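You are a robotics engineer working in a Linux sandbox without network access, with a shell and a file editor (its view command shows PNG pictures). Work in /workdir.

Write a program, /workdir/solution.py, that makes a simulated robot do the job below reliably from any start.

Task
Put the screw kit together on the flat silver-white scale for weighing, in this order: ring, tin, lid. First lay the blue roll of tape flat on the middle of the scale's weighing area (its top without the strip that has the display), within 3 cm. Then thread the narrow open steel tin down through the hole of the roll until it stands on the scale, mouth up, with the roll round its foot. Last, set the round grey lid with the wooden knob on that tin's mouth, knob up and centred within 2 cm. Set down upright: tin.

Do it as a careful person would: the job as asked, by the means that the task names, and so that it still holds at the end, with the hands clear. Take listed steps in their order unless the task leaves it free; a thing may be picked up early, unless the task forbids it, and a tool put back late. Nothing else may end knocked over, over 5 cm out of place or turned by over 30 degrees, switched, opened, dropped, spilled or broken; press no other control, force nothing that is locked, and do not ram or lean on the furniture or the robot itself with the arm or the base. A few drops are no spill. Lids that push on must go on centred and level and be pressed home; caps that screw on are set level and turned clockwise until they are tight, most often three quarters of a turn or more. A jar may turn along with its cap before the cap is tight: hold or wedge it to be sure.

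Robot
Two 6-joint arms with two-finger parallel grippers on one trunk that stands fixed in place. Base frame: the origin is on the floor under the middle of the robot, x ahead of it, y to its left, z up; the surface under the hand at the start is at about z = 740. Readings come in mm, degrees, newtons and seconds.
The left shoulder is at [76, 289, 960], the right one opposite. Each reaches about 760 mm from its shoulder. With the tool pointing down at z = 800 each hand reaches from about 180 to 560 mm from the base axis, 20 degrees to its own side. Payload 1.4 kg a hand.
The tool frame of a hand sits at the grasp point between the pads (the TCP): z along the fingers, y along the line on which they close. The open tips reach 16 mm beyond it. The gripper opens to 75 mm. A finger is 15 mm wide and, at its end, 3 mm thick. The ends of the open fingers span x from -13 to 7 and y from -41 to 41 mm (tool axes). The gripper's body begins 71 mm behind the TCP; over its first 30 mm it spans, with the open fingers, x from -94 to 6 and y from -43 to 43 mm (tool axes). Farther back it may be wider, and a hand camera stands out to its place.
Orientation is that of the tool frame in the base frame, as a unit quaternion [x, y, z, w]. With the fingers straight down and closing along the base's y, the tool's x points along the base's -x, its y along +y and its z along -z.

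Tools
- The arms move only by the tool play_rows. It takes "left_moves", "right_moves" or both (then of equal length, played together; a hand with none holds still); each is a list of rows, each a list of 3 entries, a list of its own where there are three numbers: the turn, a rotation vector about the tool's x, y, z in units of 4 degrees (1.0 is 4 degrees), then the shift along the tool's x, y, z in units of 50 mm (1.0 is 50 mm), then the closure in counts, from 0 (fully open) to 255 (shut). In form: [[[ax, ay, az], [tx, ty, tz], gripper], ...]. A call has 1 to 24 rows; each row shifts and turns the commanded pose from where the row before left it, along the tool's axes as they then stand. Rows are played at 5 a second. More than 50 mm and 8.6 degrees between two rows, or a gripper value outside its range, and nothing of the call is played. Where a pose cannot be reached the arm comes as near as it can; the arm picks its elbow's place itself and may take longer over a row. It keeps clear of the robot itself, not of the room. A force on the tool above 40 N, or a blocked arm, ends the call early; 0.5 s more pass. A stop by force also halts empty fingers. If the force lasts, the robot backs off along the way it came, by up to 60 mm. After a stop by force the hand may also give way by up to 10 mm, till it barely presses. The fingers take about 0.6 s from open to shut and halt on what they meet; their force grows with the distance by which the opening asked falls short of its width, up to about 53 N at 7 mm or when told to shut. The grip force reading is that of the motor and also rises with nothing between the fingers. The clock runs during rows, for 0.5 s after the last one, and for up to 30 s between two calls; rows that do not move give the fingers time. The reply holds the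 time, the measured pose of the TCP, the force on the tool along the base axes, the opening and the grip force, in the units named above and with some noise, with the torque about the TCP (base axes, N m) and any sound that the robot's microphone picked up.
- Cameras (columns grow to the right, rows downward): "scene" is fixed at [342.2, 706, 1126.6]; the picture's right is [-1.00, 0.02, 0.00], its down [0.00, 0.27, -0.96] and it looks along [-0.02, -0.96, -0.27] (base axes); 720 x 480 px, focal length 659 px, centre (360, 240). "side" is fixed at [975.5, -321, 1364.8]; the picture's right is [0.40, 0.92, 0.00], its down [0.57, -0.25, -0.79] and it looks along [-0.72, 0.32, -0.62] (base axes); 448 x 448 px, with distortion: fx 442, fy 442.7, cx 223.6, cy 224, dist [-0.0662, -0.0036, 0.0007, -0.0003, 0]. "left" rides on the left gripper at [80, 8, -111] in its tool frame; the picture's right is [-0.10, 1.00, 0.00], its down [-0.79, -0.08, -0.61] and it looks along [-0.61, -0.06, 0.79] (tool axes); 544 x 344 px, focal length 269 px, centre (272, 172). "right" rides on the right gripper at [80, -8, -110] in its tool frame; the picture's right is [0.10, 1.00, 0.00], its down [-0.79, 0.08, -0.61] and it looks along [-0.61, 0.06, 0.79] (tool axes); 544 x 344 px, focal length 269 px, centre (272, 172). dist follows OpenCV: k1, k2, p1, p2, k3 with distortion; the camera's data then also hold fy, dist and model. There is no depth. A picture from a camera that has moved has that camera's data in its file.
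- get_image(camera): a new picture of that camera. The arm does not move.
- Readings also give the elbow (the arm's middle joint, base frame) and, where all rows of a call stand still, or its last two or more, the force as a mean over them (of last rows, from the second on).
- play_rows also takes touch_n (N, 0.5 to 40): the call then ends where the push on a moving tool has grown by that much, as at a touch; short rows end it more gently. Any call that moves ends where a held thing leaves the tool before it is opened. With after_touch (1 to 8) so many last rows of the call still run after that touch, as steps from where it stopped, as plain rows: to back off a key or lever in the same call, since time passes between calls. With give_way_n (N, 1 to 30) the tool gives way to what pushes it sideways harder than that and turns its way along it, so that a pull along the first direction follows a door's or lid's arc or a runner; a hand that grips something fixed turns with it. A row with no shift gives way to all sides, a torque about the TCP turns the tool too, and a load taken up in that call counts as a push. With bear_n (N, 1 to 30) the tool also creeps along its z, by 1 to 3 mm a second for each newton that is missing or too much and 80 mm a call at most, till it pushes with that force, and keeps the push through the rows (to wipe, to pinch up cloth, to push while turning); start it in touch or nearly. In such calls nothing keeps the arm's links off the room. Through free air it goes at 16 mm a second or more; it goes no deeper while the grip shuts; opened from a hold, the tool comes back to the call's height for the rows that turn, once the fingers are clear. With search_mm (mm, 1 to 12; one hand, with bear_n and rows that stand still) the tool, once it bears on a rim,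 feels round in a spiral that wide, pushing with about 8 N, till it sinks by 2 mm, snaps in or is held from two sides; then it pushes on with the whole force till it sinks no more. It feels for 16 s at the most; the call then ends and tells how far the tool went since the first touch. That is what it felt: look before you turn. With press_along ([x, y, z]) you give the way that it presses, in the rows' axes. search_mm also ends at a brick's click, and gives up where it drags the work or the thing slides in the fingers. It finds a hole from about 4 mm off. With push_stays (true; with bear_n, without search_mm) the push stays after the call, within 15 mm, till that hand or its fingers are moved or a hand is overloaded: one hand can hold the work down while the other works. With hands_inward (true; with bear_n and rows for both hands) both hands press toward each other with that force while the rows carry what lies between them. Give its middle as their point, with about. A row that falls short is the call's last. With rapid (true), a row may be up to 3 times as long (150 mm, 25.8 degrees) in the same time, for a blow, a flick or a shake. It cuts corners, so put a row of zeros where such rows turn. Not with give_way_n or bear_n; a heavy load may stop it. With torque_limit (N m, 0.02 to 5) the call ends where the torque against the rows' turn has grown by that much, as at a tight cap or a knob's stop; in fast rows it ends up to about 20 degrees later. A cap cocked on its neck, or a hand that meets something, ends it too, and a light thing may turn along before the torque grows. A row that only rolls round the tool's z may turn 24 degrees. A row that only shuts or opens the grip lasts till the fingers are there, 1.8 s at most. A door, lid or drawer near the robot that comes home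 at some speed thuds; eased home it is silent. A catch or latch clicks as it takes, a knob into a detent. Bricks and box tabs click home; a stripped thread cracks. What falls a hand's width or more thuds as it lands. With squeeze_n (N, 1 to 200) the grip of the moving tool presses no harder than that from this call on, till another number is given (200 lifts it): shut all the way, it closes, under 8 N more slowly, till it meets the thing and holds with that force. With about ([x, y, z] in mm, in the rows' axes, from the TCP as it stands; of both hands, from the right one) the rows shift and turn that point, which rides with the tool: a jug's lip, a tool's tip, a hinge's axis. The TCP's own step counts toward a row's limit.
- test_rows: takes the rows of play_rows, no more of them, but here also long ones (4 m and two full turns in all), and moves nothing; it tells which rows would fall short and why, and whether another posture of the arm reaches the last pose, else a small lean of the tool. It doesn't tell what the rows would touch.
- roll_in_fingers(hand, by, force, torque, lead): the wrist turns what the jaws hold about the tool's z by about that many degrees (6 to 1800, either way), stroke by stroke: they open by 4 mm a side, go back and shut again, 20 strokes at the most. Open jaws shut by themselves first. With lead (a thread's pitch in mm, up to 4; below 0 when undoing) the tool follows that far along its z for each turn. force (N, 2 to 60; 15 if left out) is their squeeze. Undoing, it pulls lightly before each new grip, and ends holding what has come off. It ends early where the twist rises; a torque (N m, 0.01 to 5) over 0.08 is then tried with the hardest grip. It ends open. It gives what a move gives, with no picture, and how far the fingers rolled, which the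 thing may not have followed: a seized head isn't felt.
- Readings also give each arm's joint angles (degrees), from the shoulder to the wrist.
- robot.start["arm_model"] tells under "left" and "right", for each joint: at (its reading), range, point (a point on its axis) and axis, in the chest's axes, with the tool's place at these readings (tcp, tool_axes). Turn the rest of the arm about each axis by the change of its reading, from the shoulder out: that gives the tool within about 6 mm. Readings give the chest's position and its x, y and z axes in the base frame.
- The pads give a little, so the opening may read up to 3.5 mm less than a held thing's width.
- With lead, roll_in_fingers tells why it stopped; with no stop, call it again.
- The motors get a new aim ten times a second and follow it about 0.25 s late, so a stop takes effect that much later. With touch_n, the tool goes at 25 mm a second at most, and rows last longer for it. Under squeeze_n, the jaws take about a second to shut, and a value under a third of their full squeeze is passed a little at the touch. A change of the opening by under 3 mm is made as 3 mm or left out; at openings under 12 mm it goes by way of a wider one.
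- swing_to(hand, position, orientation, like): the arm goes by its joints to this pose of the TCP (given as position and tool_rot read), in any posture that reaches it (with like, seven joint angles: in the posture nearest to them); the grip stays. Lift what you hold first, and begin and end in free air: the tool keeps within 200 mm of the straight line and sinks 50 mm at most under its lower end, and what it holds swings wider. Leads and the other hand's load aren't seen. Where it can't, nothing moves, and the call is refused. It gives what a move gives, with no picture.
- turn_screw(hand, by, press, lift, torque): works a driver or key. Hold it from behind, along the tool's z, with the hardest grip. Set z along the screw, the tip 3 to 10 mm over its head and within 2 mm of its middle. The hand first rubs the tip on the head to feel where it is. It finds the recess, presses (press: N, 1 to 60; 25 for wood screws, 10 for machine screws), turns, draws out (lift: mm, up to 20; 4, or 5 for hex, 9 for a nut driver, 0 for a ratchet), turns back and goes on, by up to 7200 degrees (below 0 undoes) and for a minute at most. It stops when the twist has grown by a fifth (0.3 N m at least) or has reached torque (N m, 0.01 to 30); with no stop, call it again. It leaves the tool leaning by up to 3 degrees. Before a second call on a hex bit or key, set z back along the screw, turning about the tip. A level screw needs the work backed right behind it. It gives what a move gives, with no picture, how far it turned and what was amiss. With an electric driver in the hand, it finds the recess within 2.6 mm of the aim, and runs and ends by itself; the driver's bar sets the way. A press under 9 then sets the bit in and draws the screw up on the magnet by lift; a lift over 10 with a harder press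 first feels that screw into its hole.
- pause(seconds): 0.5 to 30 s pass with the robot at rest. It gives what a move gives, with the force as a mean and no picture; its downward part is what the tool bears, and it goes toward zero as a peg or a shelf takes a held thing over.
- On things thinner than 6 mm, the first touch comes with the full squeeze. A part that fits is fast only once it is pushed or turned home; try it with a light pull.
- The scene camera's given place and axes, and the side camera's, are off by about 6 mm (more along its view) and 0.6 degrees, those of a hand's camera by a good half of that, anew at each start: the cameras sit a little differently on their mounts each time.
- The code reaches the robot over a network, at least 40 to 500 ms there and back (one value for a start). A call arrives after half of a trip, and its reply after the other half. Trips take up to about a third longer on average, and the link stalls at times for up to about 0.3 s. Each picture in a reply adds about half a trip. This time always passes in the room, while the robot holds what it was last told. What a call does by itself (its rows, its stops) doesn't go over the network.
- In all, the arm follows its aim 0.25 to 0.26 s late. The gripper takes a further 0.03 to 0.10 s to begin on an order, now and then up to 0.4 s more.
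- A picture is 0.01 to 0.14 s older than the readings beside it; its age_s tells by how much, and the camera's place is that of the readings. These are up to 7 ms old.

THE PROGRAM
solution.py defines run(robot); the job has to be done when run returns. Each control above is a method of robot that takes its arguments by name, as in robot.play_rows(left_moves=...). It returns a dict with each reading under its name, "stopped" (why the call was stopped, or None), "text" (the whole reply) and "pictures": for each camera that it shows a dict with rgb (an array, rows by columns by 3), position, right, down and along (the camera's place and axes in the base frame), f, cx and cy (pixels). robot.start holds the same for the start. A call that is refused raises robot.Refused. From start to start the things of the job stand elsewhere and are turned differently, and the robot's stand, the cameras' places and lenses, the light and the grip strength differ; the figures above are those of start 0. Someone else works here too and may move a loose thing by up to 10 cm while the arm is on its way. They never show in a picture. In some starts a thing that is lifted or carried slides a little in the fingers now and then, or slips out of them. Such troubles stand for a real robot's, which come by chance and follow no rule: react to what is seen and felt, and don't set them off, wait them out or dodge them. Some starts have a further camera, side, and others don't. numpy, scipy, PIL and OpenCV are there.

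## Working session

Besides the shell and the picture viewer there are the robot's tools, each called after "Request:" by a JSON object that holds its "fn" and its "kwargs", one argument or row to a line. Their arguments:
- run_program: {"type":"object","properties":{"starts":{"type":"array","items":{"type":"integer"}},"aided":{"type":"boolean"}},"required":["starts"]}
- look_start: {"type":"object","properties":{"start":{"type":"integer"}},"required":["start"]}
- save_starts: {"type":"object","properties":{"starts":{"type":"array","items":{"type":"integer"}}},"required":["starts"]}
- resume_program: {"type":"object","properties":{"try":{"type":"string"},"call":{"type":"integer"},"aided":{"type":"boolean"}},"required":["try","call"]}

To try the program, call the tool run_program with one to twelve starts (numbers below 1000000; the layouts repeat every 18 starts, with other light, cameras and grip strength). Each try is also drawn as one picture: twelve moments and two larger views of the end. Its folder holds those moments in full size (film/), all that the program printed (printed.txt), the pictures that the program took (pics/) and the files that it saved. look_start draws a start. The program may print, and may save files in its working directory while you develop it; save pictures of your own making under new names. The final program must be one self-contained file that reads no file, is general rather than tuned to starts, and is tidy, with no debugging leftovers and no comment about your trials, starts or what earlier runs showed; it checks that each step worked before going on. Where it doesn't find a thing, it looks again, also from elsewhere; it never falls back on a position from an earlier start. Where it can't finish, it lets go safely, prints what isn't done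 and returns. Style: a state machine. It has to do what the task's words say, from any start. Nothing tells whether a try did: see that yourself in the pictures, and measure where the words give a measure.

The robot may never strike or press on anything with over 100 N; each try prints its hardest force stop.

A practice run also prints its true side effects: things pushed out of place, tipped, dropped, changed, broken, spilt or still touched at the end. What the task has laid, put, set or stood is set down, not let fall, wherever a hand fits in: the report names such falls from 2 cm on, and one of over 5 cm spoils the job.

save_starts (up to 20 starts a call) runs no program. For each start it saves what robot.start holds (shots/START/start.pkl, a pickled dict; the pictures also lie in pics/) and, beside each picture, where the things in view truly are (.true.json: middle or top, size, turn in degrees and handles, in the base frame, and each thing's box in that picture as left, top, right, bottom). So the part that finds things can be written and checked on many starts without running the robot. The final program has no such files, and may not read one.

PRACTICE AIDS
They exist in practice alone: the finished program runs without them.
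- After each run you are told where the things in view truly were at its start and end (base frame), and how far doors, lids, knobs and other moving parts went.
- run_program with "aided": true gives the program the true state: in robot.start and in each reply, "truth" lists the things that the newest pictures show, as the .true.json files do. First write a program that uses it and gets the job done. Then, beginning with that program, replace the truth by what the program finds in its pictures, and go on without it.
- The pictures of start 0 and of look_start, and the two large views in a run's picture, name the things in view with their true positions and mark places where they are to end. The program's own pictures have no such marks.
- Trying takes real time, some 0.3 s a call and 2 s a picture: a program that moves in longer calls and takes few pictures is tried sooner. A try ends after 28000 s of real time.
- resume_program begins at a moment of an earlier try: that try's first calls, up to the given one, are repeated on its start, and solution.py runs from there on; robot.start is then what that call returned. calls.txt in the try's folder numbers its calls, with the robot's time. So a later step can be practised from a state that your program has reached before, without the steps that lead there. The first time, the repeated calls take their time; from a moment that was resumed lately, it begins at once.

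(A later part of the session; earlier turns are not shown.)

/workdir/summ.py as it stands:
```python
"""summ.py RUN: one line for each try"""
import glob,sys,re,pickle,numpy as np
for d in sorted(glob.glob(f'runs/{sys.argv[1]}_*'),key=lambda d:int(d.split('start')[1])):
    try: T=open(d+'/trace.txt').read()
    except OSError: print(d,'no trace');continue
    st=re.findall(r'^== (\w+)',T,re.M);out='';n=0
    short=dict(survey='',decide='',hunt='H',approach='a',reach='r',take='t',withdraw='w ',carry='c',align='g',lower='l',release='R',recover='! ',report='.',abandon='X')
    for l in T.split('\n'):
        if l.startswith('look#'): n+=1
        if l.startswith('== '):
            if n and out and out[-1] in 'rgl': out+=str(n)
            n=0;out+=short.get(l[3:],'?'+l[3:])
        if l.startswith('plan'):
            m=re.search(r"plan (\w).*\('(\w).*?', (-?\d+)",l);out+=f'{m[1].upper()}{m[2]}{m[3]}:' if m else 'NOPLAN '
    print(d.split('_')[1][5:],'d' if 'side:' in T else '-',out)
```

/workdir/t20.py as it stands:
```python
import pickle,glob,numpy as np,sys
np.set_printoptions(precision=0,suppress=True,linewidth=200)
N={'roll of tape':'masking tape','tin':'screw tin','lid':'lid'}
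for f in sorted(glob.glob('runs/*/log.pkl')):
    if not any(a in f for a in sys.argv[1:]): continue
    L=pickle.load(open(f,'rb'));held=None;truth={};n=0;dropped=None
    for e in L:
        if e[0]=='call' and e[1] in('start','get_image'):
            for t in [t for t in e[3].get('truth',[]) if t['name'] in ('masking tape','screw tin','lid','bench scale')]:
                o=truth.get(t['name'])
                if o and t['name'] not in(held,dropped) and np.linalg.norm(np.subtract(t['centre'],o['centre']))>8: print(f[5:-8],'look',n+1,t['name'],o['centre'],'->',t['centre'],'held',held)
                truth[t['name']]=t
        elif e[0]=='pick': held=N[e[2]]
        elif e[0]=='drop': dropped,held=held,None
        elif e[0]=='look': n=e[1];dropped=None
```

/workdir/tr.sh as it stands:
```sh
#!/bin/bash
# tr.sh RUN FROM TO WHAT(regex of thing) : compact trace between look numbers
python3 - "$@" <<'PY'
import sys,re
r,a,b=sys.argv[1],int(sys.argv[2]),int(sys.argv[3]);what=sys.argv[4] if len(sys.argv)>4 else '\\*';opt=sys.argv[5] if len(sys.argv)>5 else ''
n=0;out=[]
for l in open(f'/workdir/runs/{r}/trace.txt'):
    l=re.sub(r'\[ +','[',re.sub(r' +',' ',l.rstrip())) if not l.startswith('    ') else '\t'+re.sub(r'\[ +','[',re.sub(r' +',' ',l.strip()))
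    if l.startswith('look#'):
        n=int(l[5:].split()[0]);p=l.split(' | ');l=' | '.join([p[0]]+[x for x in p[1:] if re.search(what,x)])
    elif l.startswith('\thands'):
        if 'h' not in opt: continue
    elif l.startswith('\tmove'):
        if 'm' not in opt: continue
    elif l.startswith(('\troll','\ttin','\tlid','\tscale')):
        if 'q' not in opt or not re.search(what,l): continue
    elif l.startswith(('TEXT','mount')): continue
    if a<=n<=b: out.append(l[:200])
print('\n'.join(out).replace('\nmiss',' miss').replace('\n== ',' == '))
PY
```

```bash
cd /workdir; python3 summ.py 009; python3 t20.py 009; python3 t18.py 009 | cut -c1-150 | grep -E 'STOP|T[0-9]|-[1-9][0-9]|runs' | tr '\n' ' ' | sed 's/runs/\nruns/g' | grep :; echo; ./tr.sh 008_start23 1 8 'scale' q | cut -c1-200
```

```text
29 d Rl46:ar2tcg1l1Rw Tl49:ar2tcg4l2Rw Ll52:ar2tcg1l2Rw .
36 d Rr43:ar2tcg1l1Rw Tr43:ar3tcg2l2Rw Ll49:ar3tcg1l2cg1l2Rw .
37 d Rl43:ar2tcg1l1Rw Tl43:ar3tcg1l2Rw Ll43:ar2tcg1l2Rw .
38 d Rl43:ar2tcg1l1Rw Tr55:ar2tcg1l2Rw Ll43:ar2tcg1l2Rw .
39 d Rr46:arw Rr46:ar1w Rr46:ar2tcg1l1Rw Tr52:ar4tcg1l2Rw Lr52:ar2tcg1l2Rw .
40 d Rl49:ar2tcg1l1Rw Tr55:ar2tcg1l2Rw Ll55:ar2tcg1l1Rw .
41 d Rl43:aw Rl43:ar2tcg1l1Rw Tr49:ar2tcg1l2Rw Ll43:ar2tcg1l2Rw .
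42 d Rr49:ar2tcg1l1Rw Tr52:ar2tcg1l2Rw Lr55:ar2tcg1l2Rw .
43 d Rr46:ar3tcg1l1Rw Tr52:ar2tcg2l2Rw Lr52:ar2tcg1l2Rw .
44 d Rl43:ar2tcg2l1Rw Tl43:ar3tcg1l2Rw Ll43:ar2tcg1l1Rw .
45 d Rl49:ar2tcg1l1Rw Tl61:ar2tcg2l3Rw Ll58:ar2tcg2l2Rw .
46 d Rl46:ar2tcg1l1Rw Tr58:ar4tcg6l2Rw Ll52:ar2tcg1l2Rw .
009_start39 look 8 masking tape [427.0, -60.0, 752.0] -> [443.0, 12.0, 752.0] held None
009_start41 look 4 masking tape [368.0, -7.0, 752.0] -> [404.0, 78.0, 752.0] held None

look#1 t=0 == hunt == decide
	searched scale
look#2 t=10 == hunt == decide
	searched scale scene:0.01
look#3 t=20 == hunt == decide
	searched scale scene:0.02
look#4 t=29 == hunt == decide
	searched scale scene:0.01 left:0.32 right:0.02
look#5 t=38
plan roll of tape [605.8 24.8 758. ] ('left', 43, -1, -44, 0.4) == approach
	scale scene:0.55/1.00 left:0.90/0.72 right:0.79/1.00
look#6 t=55
	scale scene:0.46/1.00 left:0.74/0.75 right:0.80/1.00
look#7 t=58 == reach
	scale scene:0.49/1.00 left:0.70/0.70 right:0.82/1.00
look#8 t=61 miss [0.3 1.8 -0.1]
	scale scene:0.46/1.00 left:0.81/0.61 right:0.81/1.00
```

```bash
cd /workdir && ls && wc -l src/*.py && cat build.sh && cat src/a_geometry.py src/b_shapes.py
```

```text
__pycache__
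boxpnp.py
build.sh
dev.py
e1.py
e2.py
explib.py
kin.py
mont.py
pics
replay.py
runs
shots
show_truth.py
solution.py
src
src_006
src_007
start0
summ.py
t1.py
t10.py
t11.py
t12.py
t13.py
t14.py
t15.py
t16.py
t17.py
t18.py
t19.py
t2.py
t20.py
t21.py
t22.py
t23.py
t3.py
t4.py
t5.py
t6.py
t7.py
t8.py
t9.py
tr.sh
v
  103 src/a_geometry.py
  164 src/b_shapes.py
  214 src/c_vision.py
  160 src/d_search.py
  201 src/e_arm.py
  196 src/f_world.py
  194 src/g_plan.py
  344 src/h_job.py
   84 src/z_dev.py
 1660 total
cd /workdir; cat src/[a-z]_*.py > solution.py; [ "$1" = noside ] && sed -i 's/^NO_SIDE = False/NO_SIDE = True/' solution.py; python3 -m py_compile solution.py
import contextlib

import cv2
import numpy as np
from scipy.linalg import block_diag
from scipy.spatial.transform import Rotation

TABLE_Z = 740.0
UP = np.array([0.0, 0.0, 1.0])


# ---------------------------------------------------------------- geometry

def unit(v):
    v = np.asarray(v, float)
    return v / np.maximum(np.linalg.norm(v, axis=-1, keepdims=True), 1e-9)


def turn(rotvec):
    return cv2.Rodrigues(np.array(rotvec, float))[0]


def turn_of(matrix):
    return Rotation.from_matrix(matrix).as_rotvec()


def yaw(degrees):
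    return turn(UP * np.radians(degrees))


def heading(degrees):
    return yaw(degrees)[:, 0]


def azimuth(v):
    return float(np.degrees(np.arctan2(v[1], v[0])))


def flat(v):
    return float(np.hypot(v[0], v[1]))


class Pose:
    """A rigid frame: axes in the columns of R, origin p (mm)."""

    def __init__(self, p=(0, 0, 0), R=None):
        self.p = np.array(p, float)
        self.R = np.eye(3) if R is None else np.array(R, float)

    def __mul__(self, other):
        return Pose(self.out(other.p), self.R @ other.R)

    def inverse(self):
        return Pose(-self.p @ self.R, self.R.T)

    def out(self, points):
        return np.asarray(points, float) @ self.R.T + self.p

    def into(self, points):
        return (np.asarray(points, float) - self.p) @ self.R

    def moved(self, shift, rotvec=(0, 0, 0)):
        return Pose(self.p + shift, turn(rotvec) @ self.R)

    def minus(self, other):
        return np.r_[self.p - other.p, turn_of(self.R @ other.R.T)]

    def toward(self, other, part):
        step = other.minus(self) * part
        return self.moved(step[:3], step[3:])

    def tilt(self):
        return float(np.degrees(np.arccos(np.clip(self.R[2, 2], -1, 1))))

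    def leaning(self):
        """The same origin and z axis, without any turn about that axis."""
        return Pose(self.p, turn(unit(np.cross(UP, self.R[:, 2])) * np.radians(self.tilt())))


def spread(mm, degrees):
    """Covariance of a pose from its standard deviations along and about the base axes."""
    return np.diag(np.r_[np.ones(3) * mm, np.ones(3) * np.radians(degrees)] ** 2)


def carried_over(cov, lever):
    """The covariance of a pose, told for a point that lies a lever away from its origin."""
    J = np.eye(6)
    J[:3, 3:] = np.cross(np.eye(3), lever).T
    return J @ cov @ J.T


class Estimate:
    """A pose that is being fitted, with what was believed of it before."""

    def __init__(self, pose, cov, shape=None):
        self.prior, self.prior_cov = pose, cov
        self.pose, self.cov = pose, cov
        self.shape = shape

    def copy(self):
        other = Estimate(self.prior, self.prior_cov, self.shape)
        other.pose, other.cov = self.pose, self.cov
        return other


# ---------------------------------------------------------------- shapes
# An outline is a list of (kind, points, tangents, outward) in the thing's own frame, whose origin is
# the middle of its foot. The kind tells what the picture shows on the inner side of the edge.

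def circle(kind, r, h, count, centre=(0, 0), inside=True):
    a = np.arange(count) * 2 * np.pi / count
    out = np.c_[np.cos(a), np.sin(a), 0 * a]
    return kind, out * r + [*centre, h], np.cross(UP, out), out if inside else -out


def revolved(kind, profile, eye, count):
    """The silhouette of a convex solid of revolution; profile is (radius, height) from the foot up."""
    profile = np.array(profile, float)
    slopes = unit(np.diff(profile, axis=0))
    normals = np.vstack([[0, -1], np.c_[slopes[:, 1], -slopes[:, 0]], [0, 1]])
    parts = []
    for (r, h), below, above in zip(profile, normals, normals[1:]):
        _, points, tangents, out = circle(kind, r, h, count)
        n1, n2 = out * below[0] + UP * below[1], out * above[0] + UP * above[1]
        edge = ((eye - points) * n1).sum(1) * ((eye - points) * n2).sum(1) < 0
        parts.append((kind, points[edge], tangents[edge], (n1 + n2)[edge]))
    spacing = 2 * np.pi * profile[:, 0].max() / count
    for start, end, (nr, nh) in zip(profile, profile[1:], normals[1:]):
        cosine = (start[0] - nh * (eye[2] - start[1]) / nr) / max(flat(eye), 1e-6)
        n = max(1, int(np.linalg.norm(end - start) / spacing))
        if abs(cosine) < 1:
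            line = start + np.outer((np.arange(n) + 0.5) / n, end - start)
            for sign in (-1, 1):
                out = heading(azimuth(eye) + sign * np.degrees(np.arccos(cosine)))
                along = unit(out * (end[0] - start[0]) + UP * (end[1] - start[1]))
                parts.append((kind, line @ [out, UP], np.tile(along, (n, 1)),
                              np.tile(out * nr + UP * nh, (n, 1))))
    return parts


def segment(kind, start, end, outward, count):
    start, end = np.array(start, float), np.array(end, float)
    points = start + np.outer((np.arange(count) + 0.5) / count, end - start)
    return kind, points, np.tile(unit(end - start), (count, 1)), np.tile(np.array(outward, float), (count, 1))


def rectangle(kind, centre, half, h, corner, spacing):
    parts = []
    for out in np.array([[1, 0, 0], [-1, 0, 0], [0, 1, 0], [0, -1, 0]], float):
        along = np.cross(UP, out)
        middle = np.r_[centre, h] + out * np.r_[half, 0]
        reach = abs(along[:2] @ half) - corner
        parts.append(segment(kind, middle - along * reach, middle + along * reach, out, int(2 * reach / spacing)))
    return parts


class Roll:
    name = "roll of tape"
    radius, core, hole, height = 55.7, 41.5, 38.0, 24.7
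    tubes = [(hole, radius, 0, height)]
    key_kinds = ("blue",)

    def outline(self, eye):
        parts = revolved("blue", [(self.radius, 0), (self.radius, self.height)], eye, 72)
        end = self.height if eye[2] > self.height / 2 else 0
        if not -4 < eye[2] < self.height + 4:
            parts.append(circle("blue", self.core, end, 54, inside=False))
        return parts


class Tin:
    name = "tin"
    radius, mouth, height = 34.0, 32.4, 90.0
    tubes = [(0, radius, 0, height)]
    key_kinds = ("dark",)

    def outline(self, eye):
        parts = revolved("any", [(self.radius, 0), (self.radius, self.height)], eye, 54)
        if eye[2] > self.height + 12:
            parts = [(kind, *(a[points[:, 2] < self.height] for a in (points, *rest)))
                     for kind, points, *rest in parts]
            parts.append(circle("dark", self.mouth, self.height, 60))
        return parts


class Lid:
    name = "lid"
    radius, height, knob_z, knob_waist = 45.0, 44.0, 39.0, 38.0
    body = [(45.2, 0), (45.0, 15.8), (40.5, 20.6), (25, 24.2), (6, 26)]
    neck = [(5.2, 26.0), (5.2, 31.5)]
    knob = [(5.2, 33.0), (9.9, 35.8), (10.4, 38), (9.5, 41.6), (7, 43.1)]
    tubes = [(0, radius, 0, 15.5), (0, 39.5, 0, 20), (0, 24, 0, 23.5), (0, 5.2, 26, 35), (0, 9.5, 35.5, 42)]
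    key_kinds = ("wood",)

    def outline(self, eye):
        stem = revolved("wood", self.neck, eye, 20)
        return revolved("any", self.body, eye, 60) + stem[:1] + stem[2:] + revolved("wood", self.knob, eye, 36)[1:]


class Scale:
    """Its x axis points from the display to the weighing area."""
    name = "scale"
    half, height = np.array([110.0, 84.2]), 18.0
    pan = np.array([18.0, 0.0, height])
    button, button_radius = (-86.0, -55.0), 9.1
    display, display_half = (-86.0, 0.0), np.array([12.0, 30.0])
    tubes = []
    key_kinds = ("mark",)

    def outline(self, eye):
        return (rectangle("any", (0, 0), self.half, self.height - 0.7, 20, 6)
                + rectangle("mark", self.display, self.display_half, self.height, 2, 6)
                + [circle("mark", self.button_radius, self.height + 1, 16, self.button)])


class Fingers:
    """Both fingers at some opening, in the tool's frame, as the hand's own camera sees them."""
    name = "fingers"
    back_z, back_x = (14.0, 8.0, -2.0, -12.0, -24.0), (-3.8, -10.1, -18.5, -24.7, -32.6)
    side_z, side_y = (15.0, 0.0, -15.0, -30.0, -45.0), (1.1, 4.1, 6.7, 13.1, 19.4)
    tip = (3.9, 1.2, 16.0)
    tubes = []
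    key_kinds = ("dark",)

    def __init__(self, width):
        self.half = width / 2

    def outline(self, eye):
        parts = []
        for s in (-1, 1):
            back = [(x, s * self.half, z) for x, z in zip(self.back_x, self.back_z)]
            side = [(7.0, s * (self.half + y), z) for y, z in zip(self.side_y, self.side_z)]
            parts += [segment("dark", a, b, (-1, 0, 1), 6) for a, b in zip(back, back[1:])]
            parts += [segment("dark", a, b, (0, s, 0), 8) for a, b in zip(side, side[1:])]
            tip = np.array([self.tip[0], s * (self.half + self.tip[1]), self.tip[2]])
            parts.append(segment("dark", tip - [0, 0.3, 0], tip + [0, 0.3, 0], (1, 0, 1), 3))
        return parts

    def hulls(self):
        """Corners of the convex pieces that make up the fingers and the gripper's body."""
        pieces = []
        sections = [(16, -6, 2.5), (-15, -27, 7), (-45, -52, 19), (-60, -70, 23), (-73, -94, 24)]
        for s in (-1, 1):
            rings = [[(x, s * (self.half + y), z) for x in (7, back) for y in (0, thick)]
                     for z, back, thick in sections]
            pieces += [a + b for a, b in zip(rings, rings[1:])]
        pieces.append([(x, y, z) for x in (7, -94) for y in (-45, 45) for z in (-66, -101)])
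        return np.array(pieces, float)


ROLL, TIN, LID, SCALE = Roll(), Tin(), Lid(), Scale()


def hidden_by(thing, eye, points):
    """Which of these points (base frame) the thing hides from the eye."""
    eye, points = thing.pose.into(eye), thing.pose.into(points)
    ray = points - eye
    ray[np.abs(ray[:, 2]) < 1e-6, 2] = 1e-6
    last = 1 - 1.0 / np.linalg.norm(ray, axis=1)
    hidden = np.zeros(len(points), bool)
    for inner, outer, low, high in thing.shape.tubes:
        ends = np.sort((np.array([[low + 0.3], [high - 0.3]]) - eye[2]) / ray[:, 2], axis=0)
        t0, t1 = np.maximum(ends[0], 0), np.minimum(ends[1], last)
        nearest = np.clip(-(ray[:, :2] @ eye[:2]) / np.maximum((ray[:, :2] ** 2).sum(1), 1e-9), t0, t1)
        r0, r1, least = (np.linalg.norm(eye[:2] + t[:, None] * ray[:, :2], axis=1) for t in (t0, t1, nearest))
        hidden |= (t0 < t1) & (least < outer - 0.3) & (np.maximum(r0, r1) > inner)
    return hidden
```

```bash
cd /workdir && cat src/c_vision.py src/d_search.py
```

```text
# ---------------------------------------------------------------- pictures and fitting

def picture_pose(picture):
    axes = np.array([picture["right"], picture["down"], picture["along"]], float).T
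    return Pose(picture["position"], Rotation.from_matrix(axes).as_matrix())


class View:
    """One picture with its lens, the estimate of its camera and the parts that the robot covers."""

    def __init__(self, name, picture, camera):
        self.name, self.camera = name, camera
        rgb = np.asarray(picture["rgb"], np.float32)[:, :, :3]
        self.rgb = cv2.GaussianBlur(rgb, (0, 0), 0.7)
        self.focal = np.array([picture["f"], picture.get("fy", picture["f"])], float)
        self.centre = np.array([picture["cx"], picture["cy"]], float) - 0.5
        self.dist = np.array(picture.get("dist", np.zeros(5)), float)
        self.robot_depth = np.full(rgb.shape[:2], 1e6, np.float32)

    def pixels(self, local):
        """Pixels of points in the camera's frame; far outside the picture if they are behind it."""
        xy = np.clip(local[..., :2] / np.maximum(local[..., 2:], 1.0), -2, 2)
        xy = np.where(local[..., 2:] > 1.0, xy, 2.0)
        if self.dist.any():
            k1, k2, p1, p2, k3 = self.dist
            x, y = xy[..., 0], xy[..., 1]
            r2 = x * x + y * y
            s = np.minimum(r2, 1.2)
            gain = 1 + s * (k1 + s * (k2 + s * k3))
            xy = np.stack([x * gain + 2 * p1 * x * y + p2 * (r2 + 2 * x * x),
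                           y * gain + p1 * (r2 + 2 * y * y) + 2 * p2 * x * y], -1)
        return xy * self.focal + self.centre

    def project(self, points):
        return self.pixels(self.camera.pose.into(points))

    def cover(self, local, margin):
        """Notes that the robot fills the hull of these points, given in the camera's frame."""
        local = local[local[:, 2] > 15]
        if len(local) >= 3:
            depth = float(local[:, 2].mean())
            hull = cv2.convexHull(np.round(self.pixels(local)).astype(np.int32))
            mask = cv2.fillConvexPoly(np.zeros(self.robot_depth.shape, np.uint8), hull, 1)
            cv2.polylines(mask, [hull], True, 1, int(3 + 2 * margin * self.focal[0] / depth))
            self.robot_depth[(mask > 0) & (self.robot_depth > depth)] = depth

    def shows(self, pixels, depth, margin=3):
        height, width = self.robot_depth.shape
        u, v = np.round(pixels[..., 0]).astype(int), np.round(pixels[..., 1]).astype(int)
        inside = (u >= margin) & (v >= margin) & (u < width - margin) & (v < height - margin)
        return inside & (self.robot_depth[np.clip(v, 0, height - 1), np.clip(u, 0, width - 1)] > depth + 20)

    def colours(self, pixels):
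        pixels = pixels.astype(np.float32)
        return cv2.remap(self.rgb, pixels[..., 0], pixels[..., 1], cv2.INTER_LINEAR,
                         borderMode=cv2.BORDER_REPLICATE)

    def with_camera(self, camera):
        other = View.__new__(View)
        other.__dict__.update(self.__dict__, camera=camera)
        return other


def ramp(value, low, high):
    return np.clip((value - low) / (high - low), 0, 1)


def likeness(kind, rgb):
    """How much a colour is of this kind, from 0 to 1."""
    r, g, b = rgb[..., 0], rgb[..., 1], rgb[..., 2]
    if kind == "blue":
        return ramp((b - 0.5 * (r + g)) / (b + 25), 0.14, 0.28)
    if kind == "wood":
        return ramp((r - b) / (r + 25), 0.10, 0.22)
    if kind == "dark":
        return 1 - ramp(rgb.mean(-1), 65, 115)
    return np.ones_like(r)


def edge_strength(kind, step):
    """How strongly a change of colour, taken outward, looks like an edge of this kind."""
    if kind in ("any", "mark"):
        return np.linalg.norm(step, axis=-1) / np.sqrt(3)
    weights = {"blue": (0.75, 0.15, -0.6), "wood": (-0.8, 0.0, 0.8), "dark": (0.33, 0.33, 0.33)}
    return step @ np.array(weights[kind], np.float32)


class Match:
    """The edges found in a view within reach (pixels) of where a thing's outline is expected."""

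    def __init__(self, view, thing, reach, others=()):
        self.view, self.thing = view, thing
        eye = view.camera.pose.p
        parts = thing.shape.outline(thing.pose.into(eye))
        kinds = np.array([part[0] for part in parts for _ in part[1]], str)
        points, tangents, outward = (np.vstack([part[i] for part in parts]) for i in (1, 2, 3))
        self.total = max(len(points), 1)
        world = thing.pose.out(points)
        at = view.project(world)
        along = view.project(thing.pose.out(points + 0.2 * tangents)) - at
        normals = unit(along)[:, ::-1] * [1, -1]
        normals *= np.sign(((view.project(thing.pose.out(points + 0.2 * outward)) - at) * normals).sum(1))[:, None]
        depth = view.camera.pose.into(world)[:, 2]
        keep = view.shows(at, depth)
        for other in (thing, *others):
            keep &= ~hidden_by(other, eye, world)
        key = np.isin(kinds, thing.shape.key_kinds)
        self.key, self.key_seen = key[keep], key[keep].sum() / max(key.sum(), 1)
        self.kinds, self.points, self.normals, at = kinds[keep], points[keep], normals[keep], at[keep]
        self.share = np.minimum(1.0, np.linalg.norm(along[keep], axis=1) / 0.2 * 4.5 / 3.0)
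        self.found, self.weight = at, np.zeros(len(at))
        self.grain = float(np.clip(0.75 * view.focal[0] / np.linalg.norm(thing.pose.p - eye), 1, 1.8))
        if len(at):
            (self.search_whole if reach > 8 else self.search_each)(at, depth[keep], reach)

    def strength(self, step, inner):
        strength = np.zeros(step.shape[:2])
        for kind in set(self.kinds):
            rows = self.kinds == kind
            strength[rows] = np.maximum(edge_strength(kind, step[rows]), 0) * likeness(kind, inner[rows])
        return strength

    def search_whole(self, at, depth, reach):
        """Shifts and scales the outline as a whole to where most of it lies on edges."""
        steps = np.linspace(-reach, reach, int(reach) + 1)
        shifts = np.stack(np.meshgrid(steps, steps), -1).reshape(-1, 2)
        weights = 1 / len(at) + self.key / max(self.key.sum(), 6)
        across, best = 2 * self.grain * self.normals[:, None], 0.0
        stretch = min(0.1, 0.6 * reach / self.view.focal[0])
        for scale in (1 - stretch, 1, 1 + stretch) if stretch * np.ptp(at, axis=0).max() > 4 else (1,):
            moved = (at.mean(0) + scale * (at - at.mean(0)))[:, None] + shifts
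            inner, outer = self.view.colours(moved - across), self.view.colours(moved + across)
            found = np.sqrt(ramp(self.strength(outer - inner, inner), 2, 25)) * self.view.shows(moved, depth[:, None], 1)
            score = weights @ found * np.exp(-0.15 * (shifts ** 2).sum(1) / reach ** 2)
            if score.max() > best:
                best, self.found, self.weight = score.max(), moved[:, score.argmax()], np.ones(len(at))

    def search_each(self, at, depth, reach):
        """Finds for each point of the outline the best edge across it."""
        offsets = np.arange(-reach - 3.0, reach + 3.01, 0.5)
        normals = self.grain * self.normals
        line = at[:, None] + offsets[:, None] * normals[:, None]
        side = normals[:, None, ::-1] * [1, -1]
        profile = sum(self.view.colours(line + k * side) for k in (-2, -1, 0, 1, 2)) / 5
        offsets = offsets[5:-5]
        strength = self.strength(profile[:, 7:-3] - profile[:, 3:-7], profile[:, :-10])
        strength *= self.view.shows(line[:, 5:-5], depth[:, None], 1)
        before, here, after = strength[:, :-2], strength[:, 1:-1], strength[:, 2:]
        merit = (here >= before) * (here > after) * np.sqrt(here) * np.exp(-0.7 * (offsets[1:-1] / reach) ** 2)
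        rows, best = np.arange(len(at)), merit.argmax(1)
        before, here, after = before[rows, best], here[rows, best], after[rows, best]
        fine = 0.25 * np.clip((before - after) / np.minimum(before - 2 * here + after, -1e-6), -2, 2)
        self.found = at + (offsets[1:-1][best] + fine)[:, None] * normals
        self.weight = ramp(here * self.grain, 3, 13) * (merit[rows, best] > 0)

    def errors(self):
        gaps = self.view.project(self.thing.pose.out(self.points)) - self.found
        return (gaps * self.normals).sum(1) / self.grain

    def gradients(self):
        """How the errors change with the pose of the thing and with that of the camera."""
        camera, world = self.view.camera.pose, self.thing.pose.out(self.points)
        local = camera.into(world)
        depth = np.maximum(local[:, 2:], 1.0)
        n = self.normals * self.view.focal / self.grain
        g = np.c_[n / depth, -(n * local[:, :2]).sum(1, keepdims=True) / depth ** 2] @ camera.R.T
        return np.c_[g, np.cross(world - self.thing.pose.p, g)], -np.c_[g, np.cross(world - camera.p, g)]

    def seen(self):
        """The part of the outline that nothing is known to hide."""
        return len(self.points) / self.total

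    def quality(self):
        """The part of the unhidden outline that lies on edges, for the worse of all kinds and the telling ones."""
        good = self.weight * np.exp(-0.5 * self.errors() ** 2)
        if len(good) < 12:
            return 0.0
        return float(min(good.mean(), good[self.key].mean() if self.key.sum() >= 6 else 1.0))


def solve(matches, tolerance, rounds=3):
    """Moves things and cameras so that the matched edges and the priors agree."""
    unknown = list({id(e): e for m in matches for e in (m.thing, m.view.camera)}.values())
    place = {id(e): np.arange(6 * i, 6 * i + 6) for i, e in enumerate(unknown)}
    for _ in range(rounds):
        H, g = np.zeros((6 * len(unknown),) * 2), np.zeros(6 * len(unknown))
        for e in unknown:
            i, info = place[id(e)], np.linalg.inv(e.prior_cov)
            H[np.ix_(i, i)] += info
            g[i] += info @ e.pose.minus(e.prior)
        for m in matches:
            if len(m.points):
                errors, J = m.errors(), np.hstack(m.gradients())
                w = m.weight * m.share / (1 + (errors / tolerance) ** 2) ** 2 / max(tolerance, 1.2) ** 2
                i = np.r_[place[id(m.thing)], place[id(m.view.camera)]]
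                H[np.ix_(i, i)] += (J.T * w) @ J
                g[i] += J.T @ (w * errors)
        cov = np.linalg.inv(H)
        step = -cov @ g
        for e in unknown:
            i = place[id(e)]
            e.pose, e.cov = e.pose.moved(step[i[:3]], step[i[3:]]), cov[np.ix_(i, i)]


def fit(pairs, reaches, others=()):
    """Fits (view, thing) pairs together, with ever shorter reach."""
    matches = []
    for reach in reaches:
        matches = [Match(view, thing, reach, [o for o in others if o.shape is not thing.shape])
                   for view, thing in pairs]
        solve(matches, 0.6 + 0.3 * reach)
    return matches


# ---------------------------------------------------------------- finding things

CELL = 2.5
GRID_X, GRID_Y = np.meshgrid(np.arange(170, 920, CELL), np.arange(-560, 620, CELL), indexing="ij")
ANYWHERE = spread([60, 60, 0.3], [0.1, 0.1, 0.1])
ANY_WAY_ROUND = spread([60, 60, 0.3], [0.1, 0.1, 10])
ASKEW = spread(20, [15, 15, 0.1])


def from_above(view, z):
    """The picture laid onto a level plane, the pixels it comes from and where it can be trusted."""
    local = view.camera.pose.into(np.dstack([GRID_X, GRID_Y, np.full_like(GRID_X, z)]))
    pixels = view.pixels(local)
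    return view.colours(pixels), pixels, view.shows(pixels, local[..., 2]).astype(np.float32)


def ring_mean(values, valid, inner, outer):
    n = int(outer / CELL) + 1
    r = np.hypot(*np.mgrid[-n:n + 1, -n:n + 1]) * CELL
    kernel = ((r >= inner) & (r <= outer)).astype(np.float32)
    kernel /= kernel.sum()
    known = cv2.filter2D(valid, -1, kernel)
    return cv2.filter2D((values * valid).astype(np.float32), -1, kernel) / np.maximum(known, 0.55)


def peaks(score, count, least):
    score, found = score.copy(), []
    while len(found) < count and score.max() > least:
        i = np.unravel_index(score.argmax(), score.shape)
        found.append(i)
        score[np.hypot(GRID_X - GRID_X[i], GRID_Y - GRID_Y[i]) < 30] = 0
    return found


def colour_score(view, shape, foot_z):
    """For each place of the grid, how much the colours at the height of the thing's top look like it."""
    rgb, _, valid = from_above(view, foot_z + (LID.knob_z if shape is LID else shape.height))
    if shape is ROLL:
        blue = likeness("blue", rgb)
        return (ring_mean(blue, valid, 44, 53) - 1.5 * ring_mean(blue, valid, 0, 34)
                + 0.3 * ring_mean(likeness("wood", rgb), valid, 25, 40))
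    if shape is TIN:
        dark = likeness("dark", rgb) * (1 - likeness("blue", rgb))
        return ring_mean(dark, valid, 0, 29) - ring_mean(dark, valid, 36, 46)
    wood = likeness("wood", rgb)
    return ring_mean(wood, valid, 0, 9) - 2 * ring_mean(wood, valid, 16, 34)


def scale_candidates(view):
    """Places and turns at which edges form the scale's rectangle; each both ways round."""
    rgb, pixels, valid = from_above(view, TABLE_Z + SCALE.height)
    sharp = np.hypot(cv2.Sobel(view.rgb, -1, 1, 0), cv2.Sobel(view.rgb, -1, 0, 1)).mean(2) / 8
    pixels = pixels.astype(np.float32)
    edge = ramp(cv2.remap(sharp, pixels[..., 0], pixels[..., 1], cv2.INTER_LINEAR), 1.5, 5) * valid
    edge *= 1 - cv2.dilate(np.maximum(likeness("wood", rgb), likeness("blue", rgb)), np.ones((3, 3))) * 0.7
    gx, gy = cv2.Sobel(rgb, -1, 0, 1), cv2.Sobel(rgb, -1, 1, 0)
    direction = 0.5 * np.arctan2(2 * (gx * gy).sum(2), (gx * gx - gy * gy).sum(2))
    best, best_angle = np.zeros_like(edge), np.zeros_like(edge)
    for angle in range(0, 180, 4):
        score = 0
        for out, half, reach in ((angle, *SCALE.half), (angle + 90, *SCALE.half[::-1])):
            facing = cv2.dilate((edge * (np.abs(np.cos(direction - np.radians(out))) > 0.96)).astype(np.float32),
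                                np.ones((2, 2)))
            steps = np.outer(np.arange(20 - reach, reach - 20, 2.0), heading(out + 90)[:2])
            n = int(np.linalg.norm(SCALE.half) / CELL) + 1
            for sign in (-1, 1):
                cells = np.round((steps + sign * half * heading(out)[:2]) / CELL).astype(int) + n
                kernel = np.zeros((2 * n + 1, 2 * n + 1), np.float32)
                np.add.at(kernel, tuple(cells.T), 1 / len(cells))
                score = score + np.sqrt(np.maximum(cv2.filter2D(facing, -1, kernel), 0)) / 4
        best_angle[score > best] = angle
        best = np.maximum(best, score)
    return [Pose([GRID_X[i], GRID_Y[i], TABLE_Z], yaw(best_angle[i] + flip))
            for i in peaks(best, 3, 0.5) for flip in (0, 180)]


def trial(view, thing, reaches, others):
    """Fits a copy of the thing in this view alone, and leaves the view's camera as it is."""
    camera = Estimate(view.camera.pose, view.camera.cov)
    return fit([(view.with_camera(camera), thing.copy())], reaches, others)[0]


def merit(match):
    """How far a match speaks for the thing being there; 0 if it does not."""
    if match.seen() < 0.22:
        return 0.0
    return max(0.0, match.quality() - 0.5) * min(1.0, match.seen() / 0.6)


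def search(view, shape, foot_z, others):
    """All good matches of a shape that stands upright at this height, anywhere in the view."""
    if shape is SCALE:
        guesses = [Estimate(pose, ANY_WAY_ROUND, shape) for pose in scale_candidates(view)]
    else:
        guesses = [Estimate(Pose([GRID_X[i], GRID_Y[i], foot_z]), ANYWHERE, shape)
                   for i in peaks(colour_score(view, shape, foot_z), 3, 0.25)]
    matches = [trial(view, guess, (8, 5, 3, 2), others) for guess in guesses]
    return [m for m in matches if merit(m) > 0 and m.key_seen > 0.55]


def likely_places(views, shape):
    """Upright poses, at any height, at which the colours in several views look like the thing."""
    places = []
    for z in TABLE_Z + np.arange(0, 120, 12):
        score = sum(np.clip(colour_score(view, shape, z), 0, 0.7) for view in views)
        places += [(score[i], Pose([GRID_X[i], GRID_Y[i], z])) for i in peaks(score, 2, 0.5)]
    chosen = []
    for _, pose in sorted(places, key=lambda place: -place[0]):
        if len(chosen) < 3 and all(np.linalg.norm(pose.p - other.p) > 20 for other in chosen):
            chosen.append(pose)
    return chosen


def search_askew(views, shape, places, others):
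    """The best matches, in all views together, of a thing that may lean any way near one of these poses."""
    best = []
    leans = [np.eye(3)] + [turn(heading(way) * np.radians(16)) for way in range(0, 360, 60)]
    for place in places:
        top = place.out(UP * shape.height)
        for lean in leans:
            thing = Estimate(Pose(top - lean @ (top - place.p), lean @ place.R), ASKEW, shape)
            pairs = [(view.with_camera(Estimate(view.camera.pose, view.camera.cov)), thing) for view in views]
            matches = [m for m in fit(pairs, (14, 8, 6, 4, 3, 2), others) if merit(m) > 0]
            if len(matches) > 1 and total_merit(matches) > total_merit(best):
                best = matches
    return best


def total_merit(matches):
    return sum(map(merit, matches))


def agree(a, b):
    """Whether two estimates can be of one and the same pose."""
    gap = a.pose.minus(b.pose)
    cov = a.cov[:3, :3] + b.cov[:3, :3] + np.eye(3) * 9
    turned = a.shape is SCALE and abs(gap[5]) > np.radians(15)
    return gap[:3] @ np.linalg.solve(cov, gap[:3]) < 16 and not turned


def best_agreeing(found):
    """Of lists of matches, one list per view, the set that agrees and has the most merit."""
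    sets = []
    for seed in (m for matches in found for m in matches):
        near = ([m for m in matches if agree(m.thing, seed.thing)] for matches in found)
        sets.append([max(matches, key=merit) for matches in near if matches])
    return max(sets, key=total_merit, default=[])


def adopt(matches, views, thing):
    """Ties matches that were fitted singly to the shared estimates, without their outliers."""
    for m in matches:
        m.weight = m.weight * (np.abs(m.errors()) < 1.5)
        if thing.shape is not SCALE:
            change = thing.pose.R.T @ m.thing.pose.R
            m.points = m.points @ yaw(azimuth(change[:, 0])).T
        m.view, m.thing = next(v for v in views if v.name == m.view.name), thing
    return matches
```

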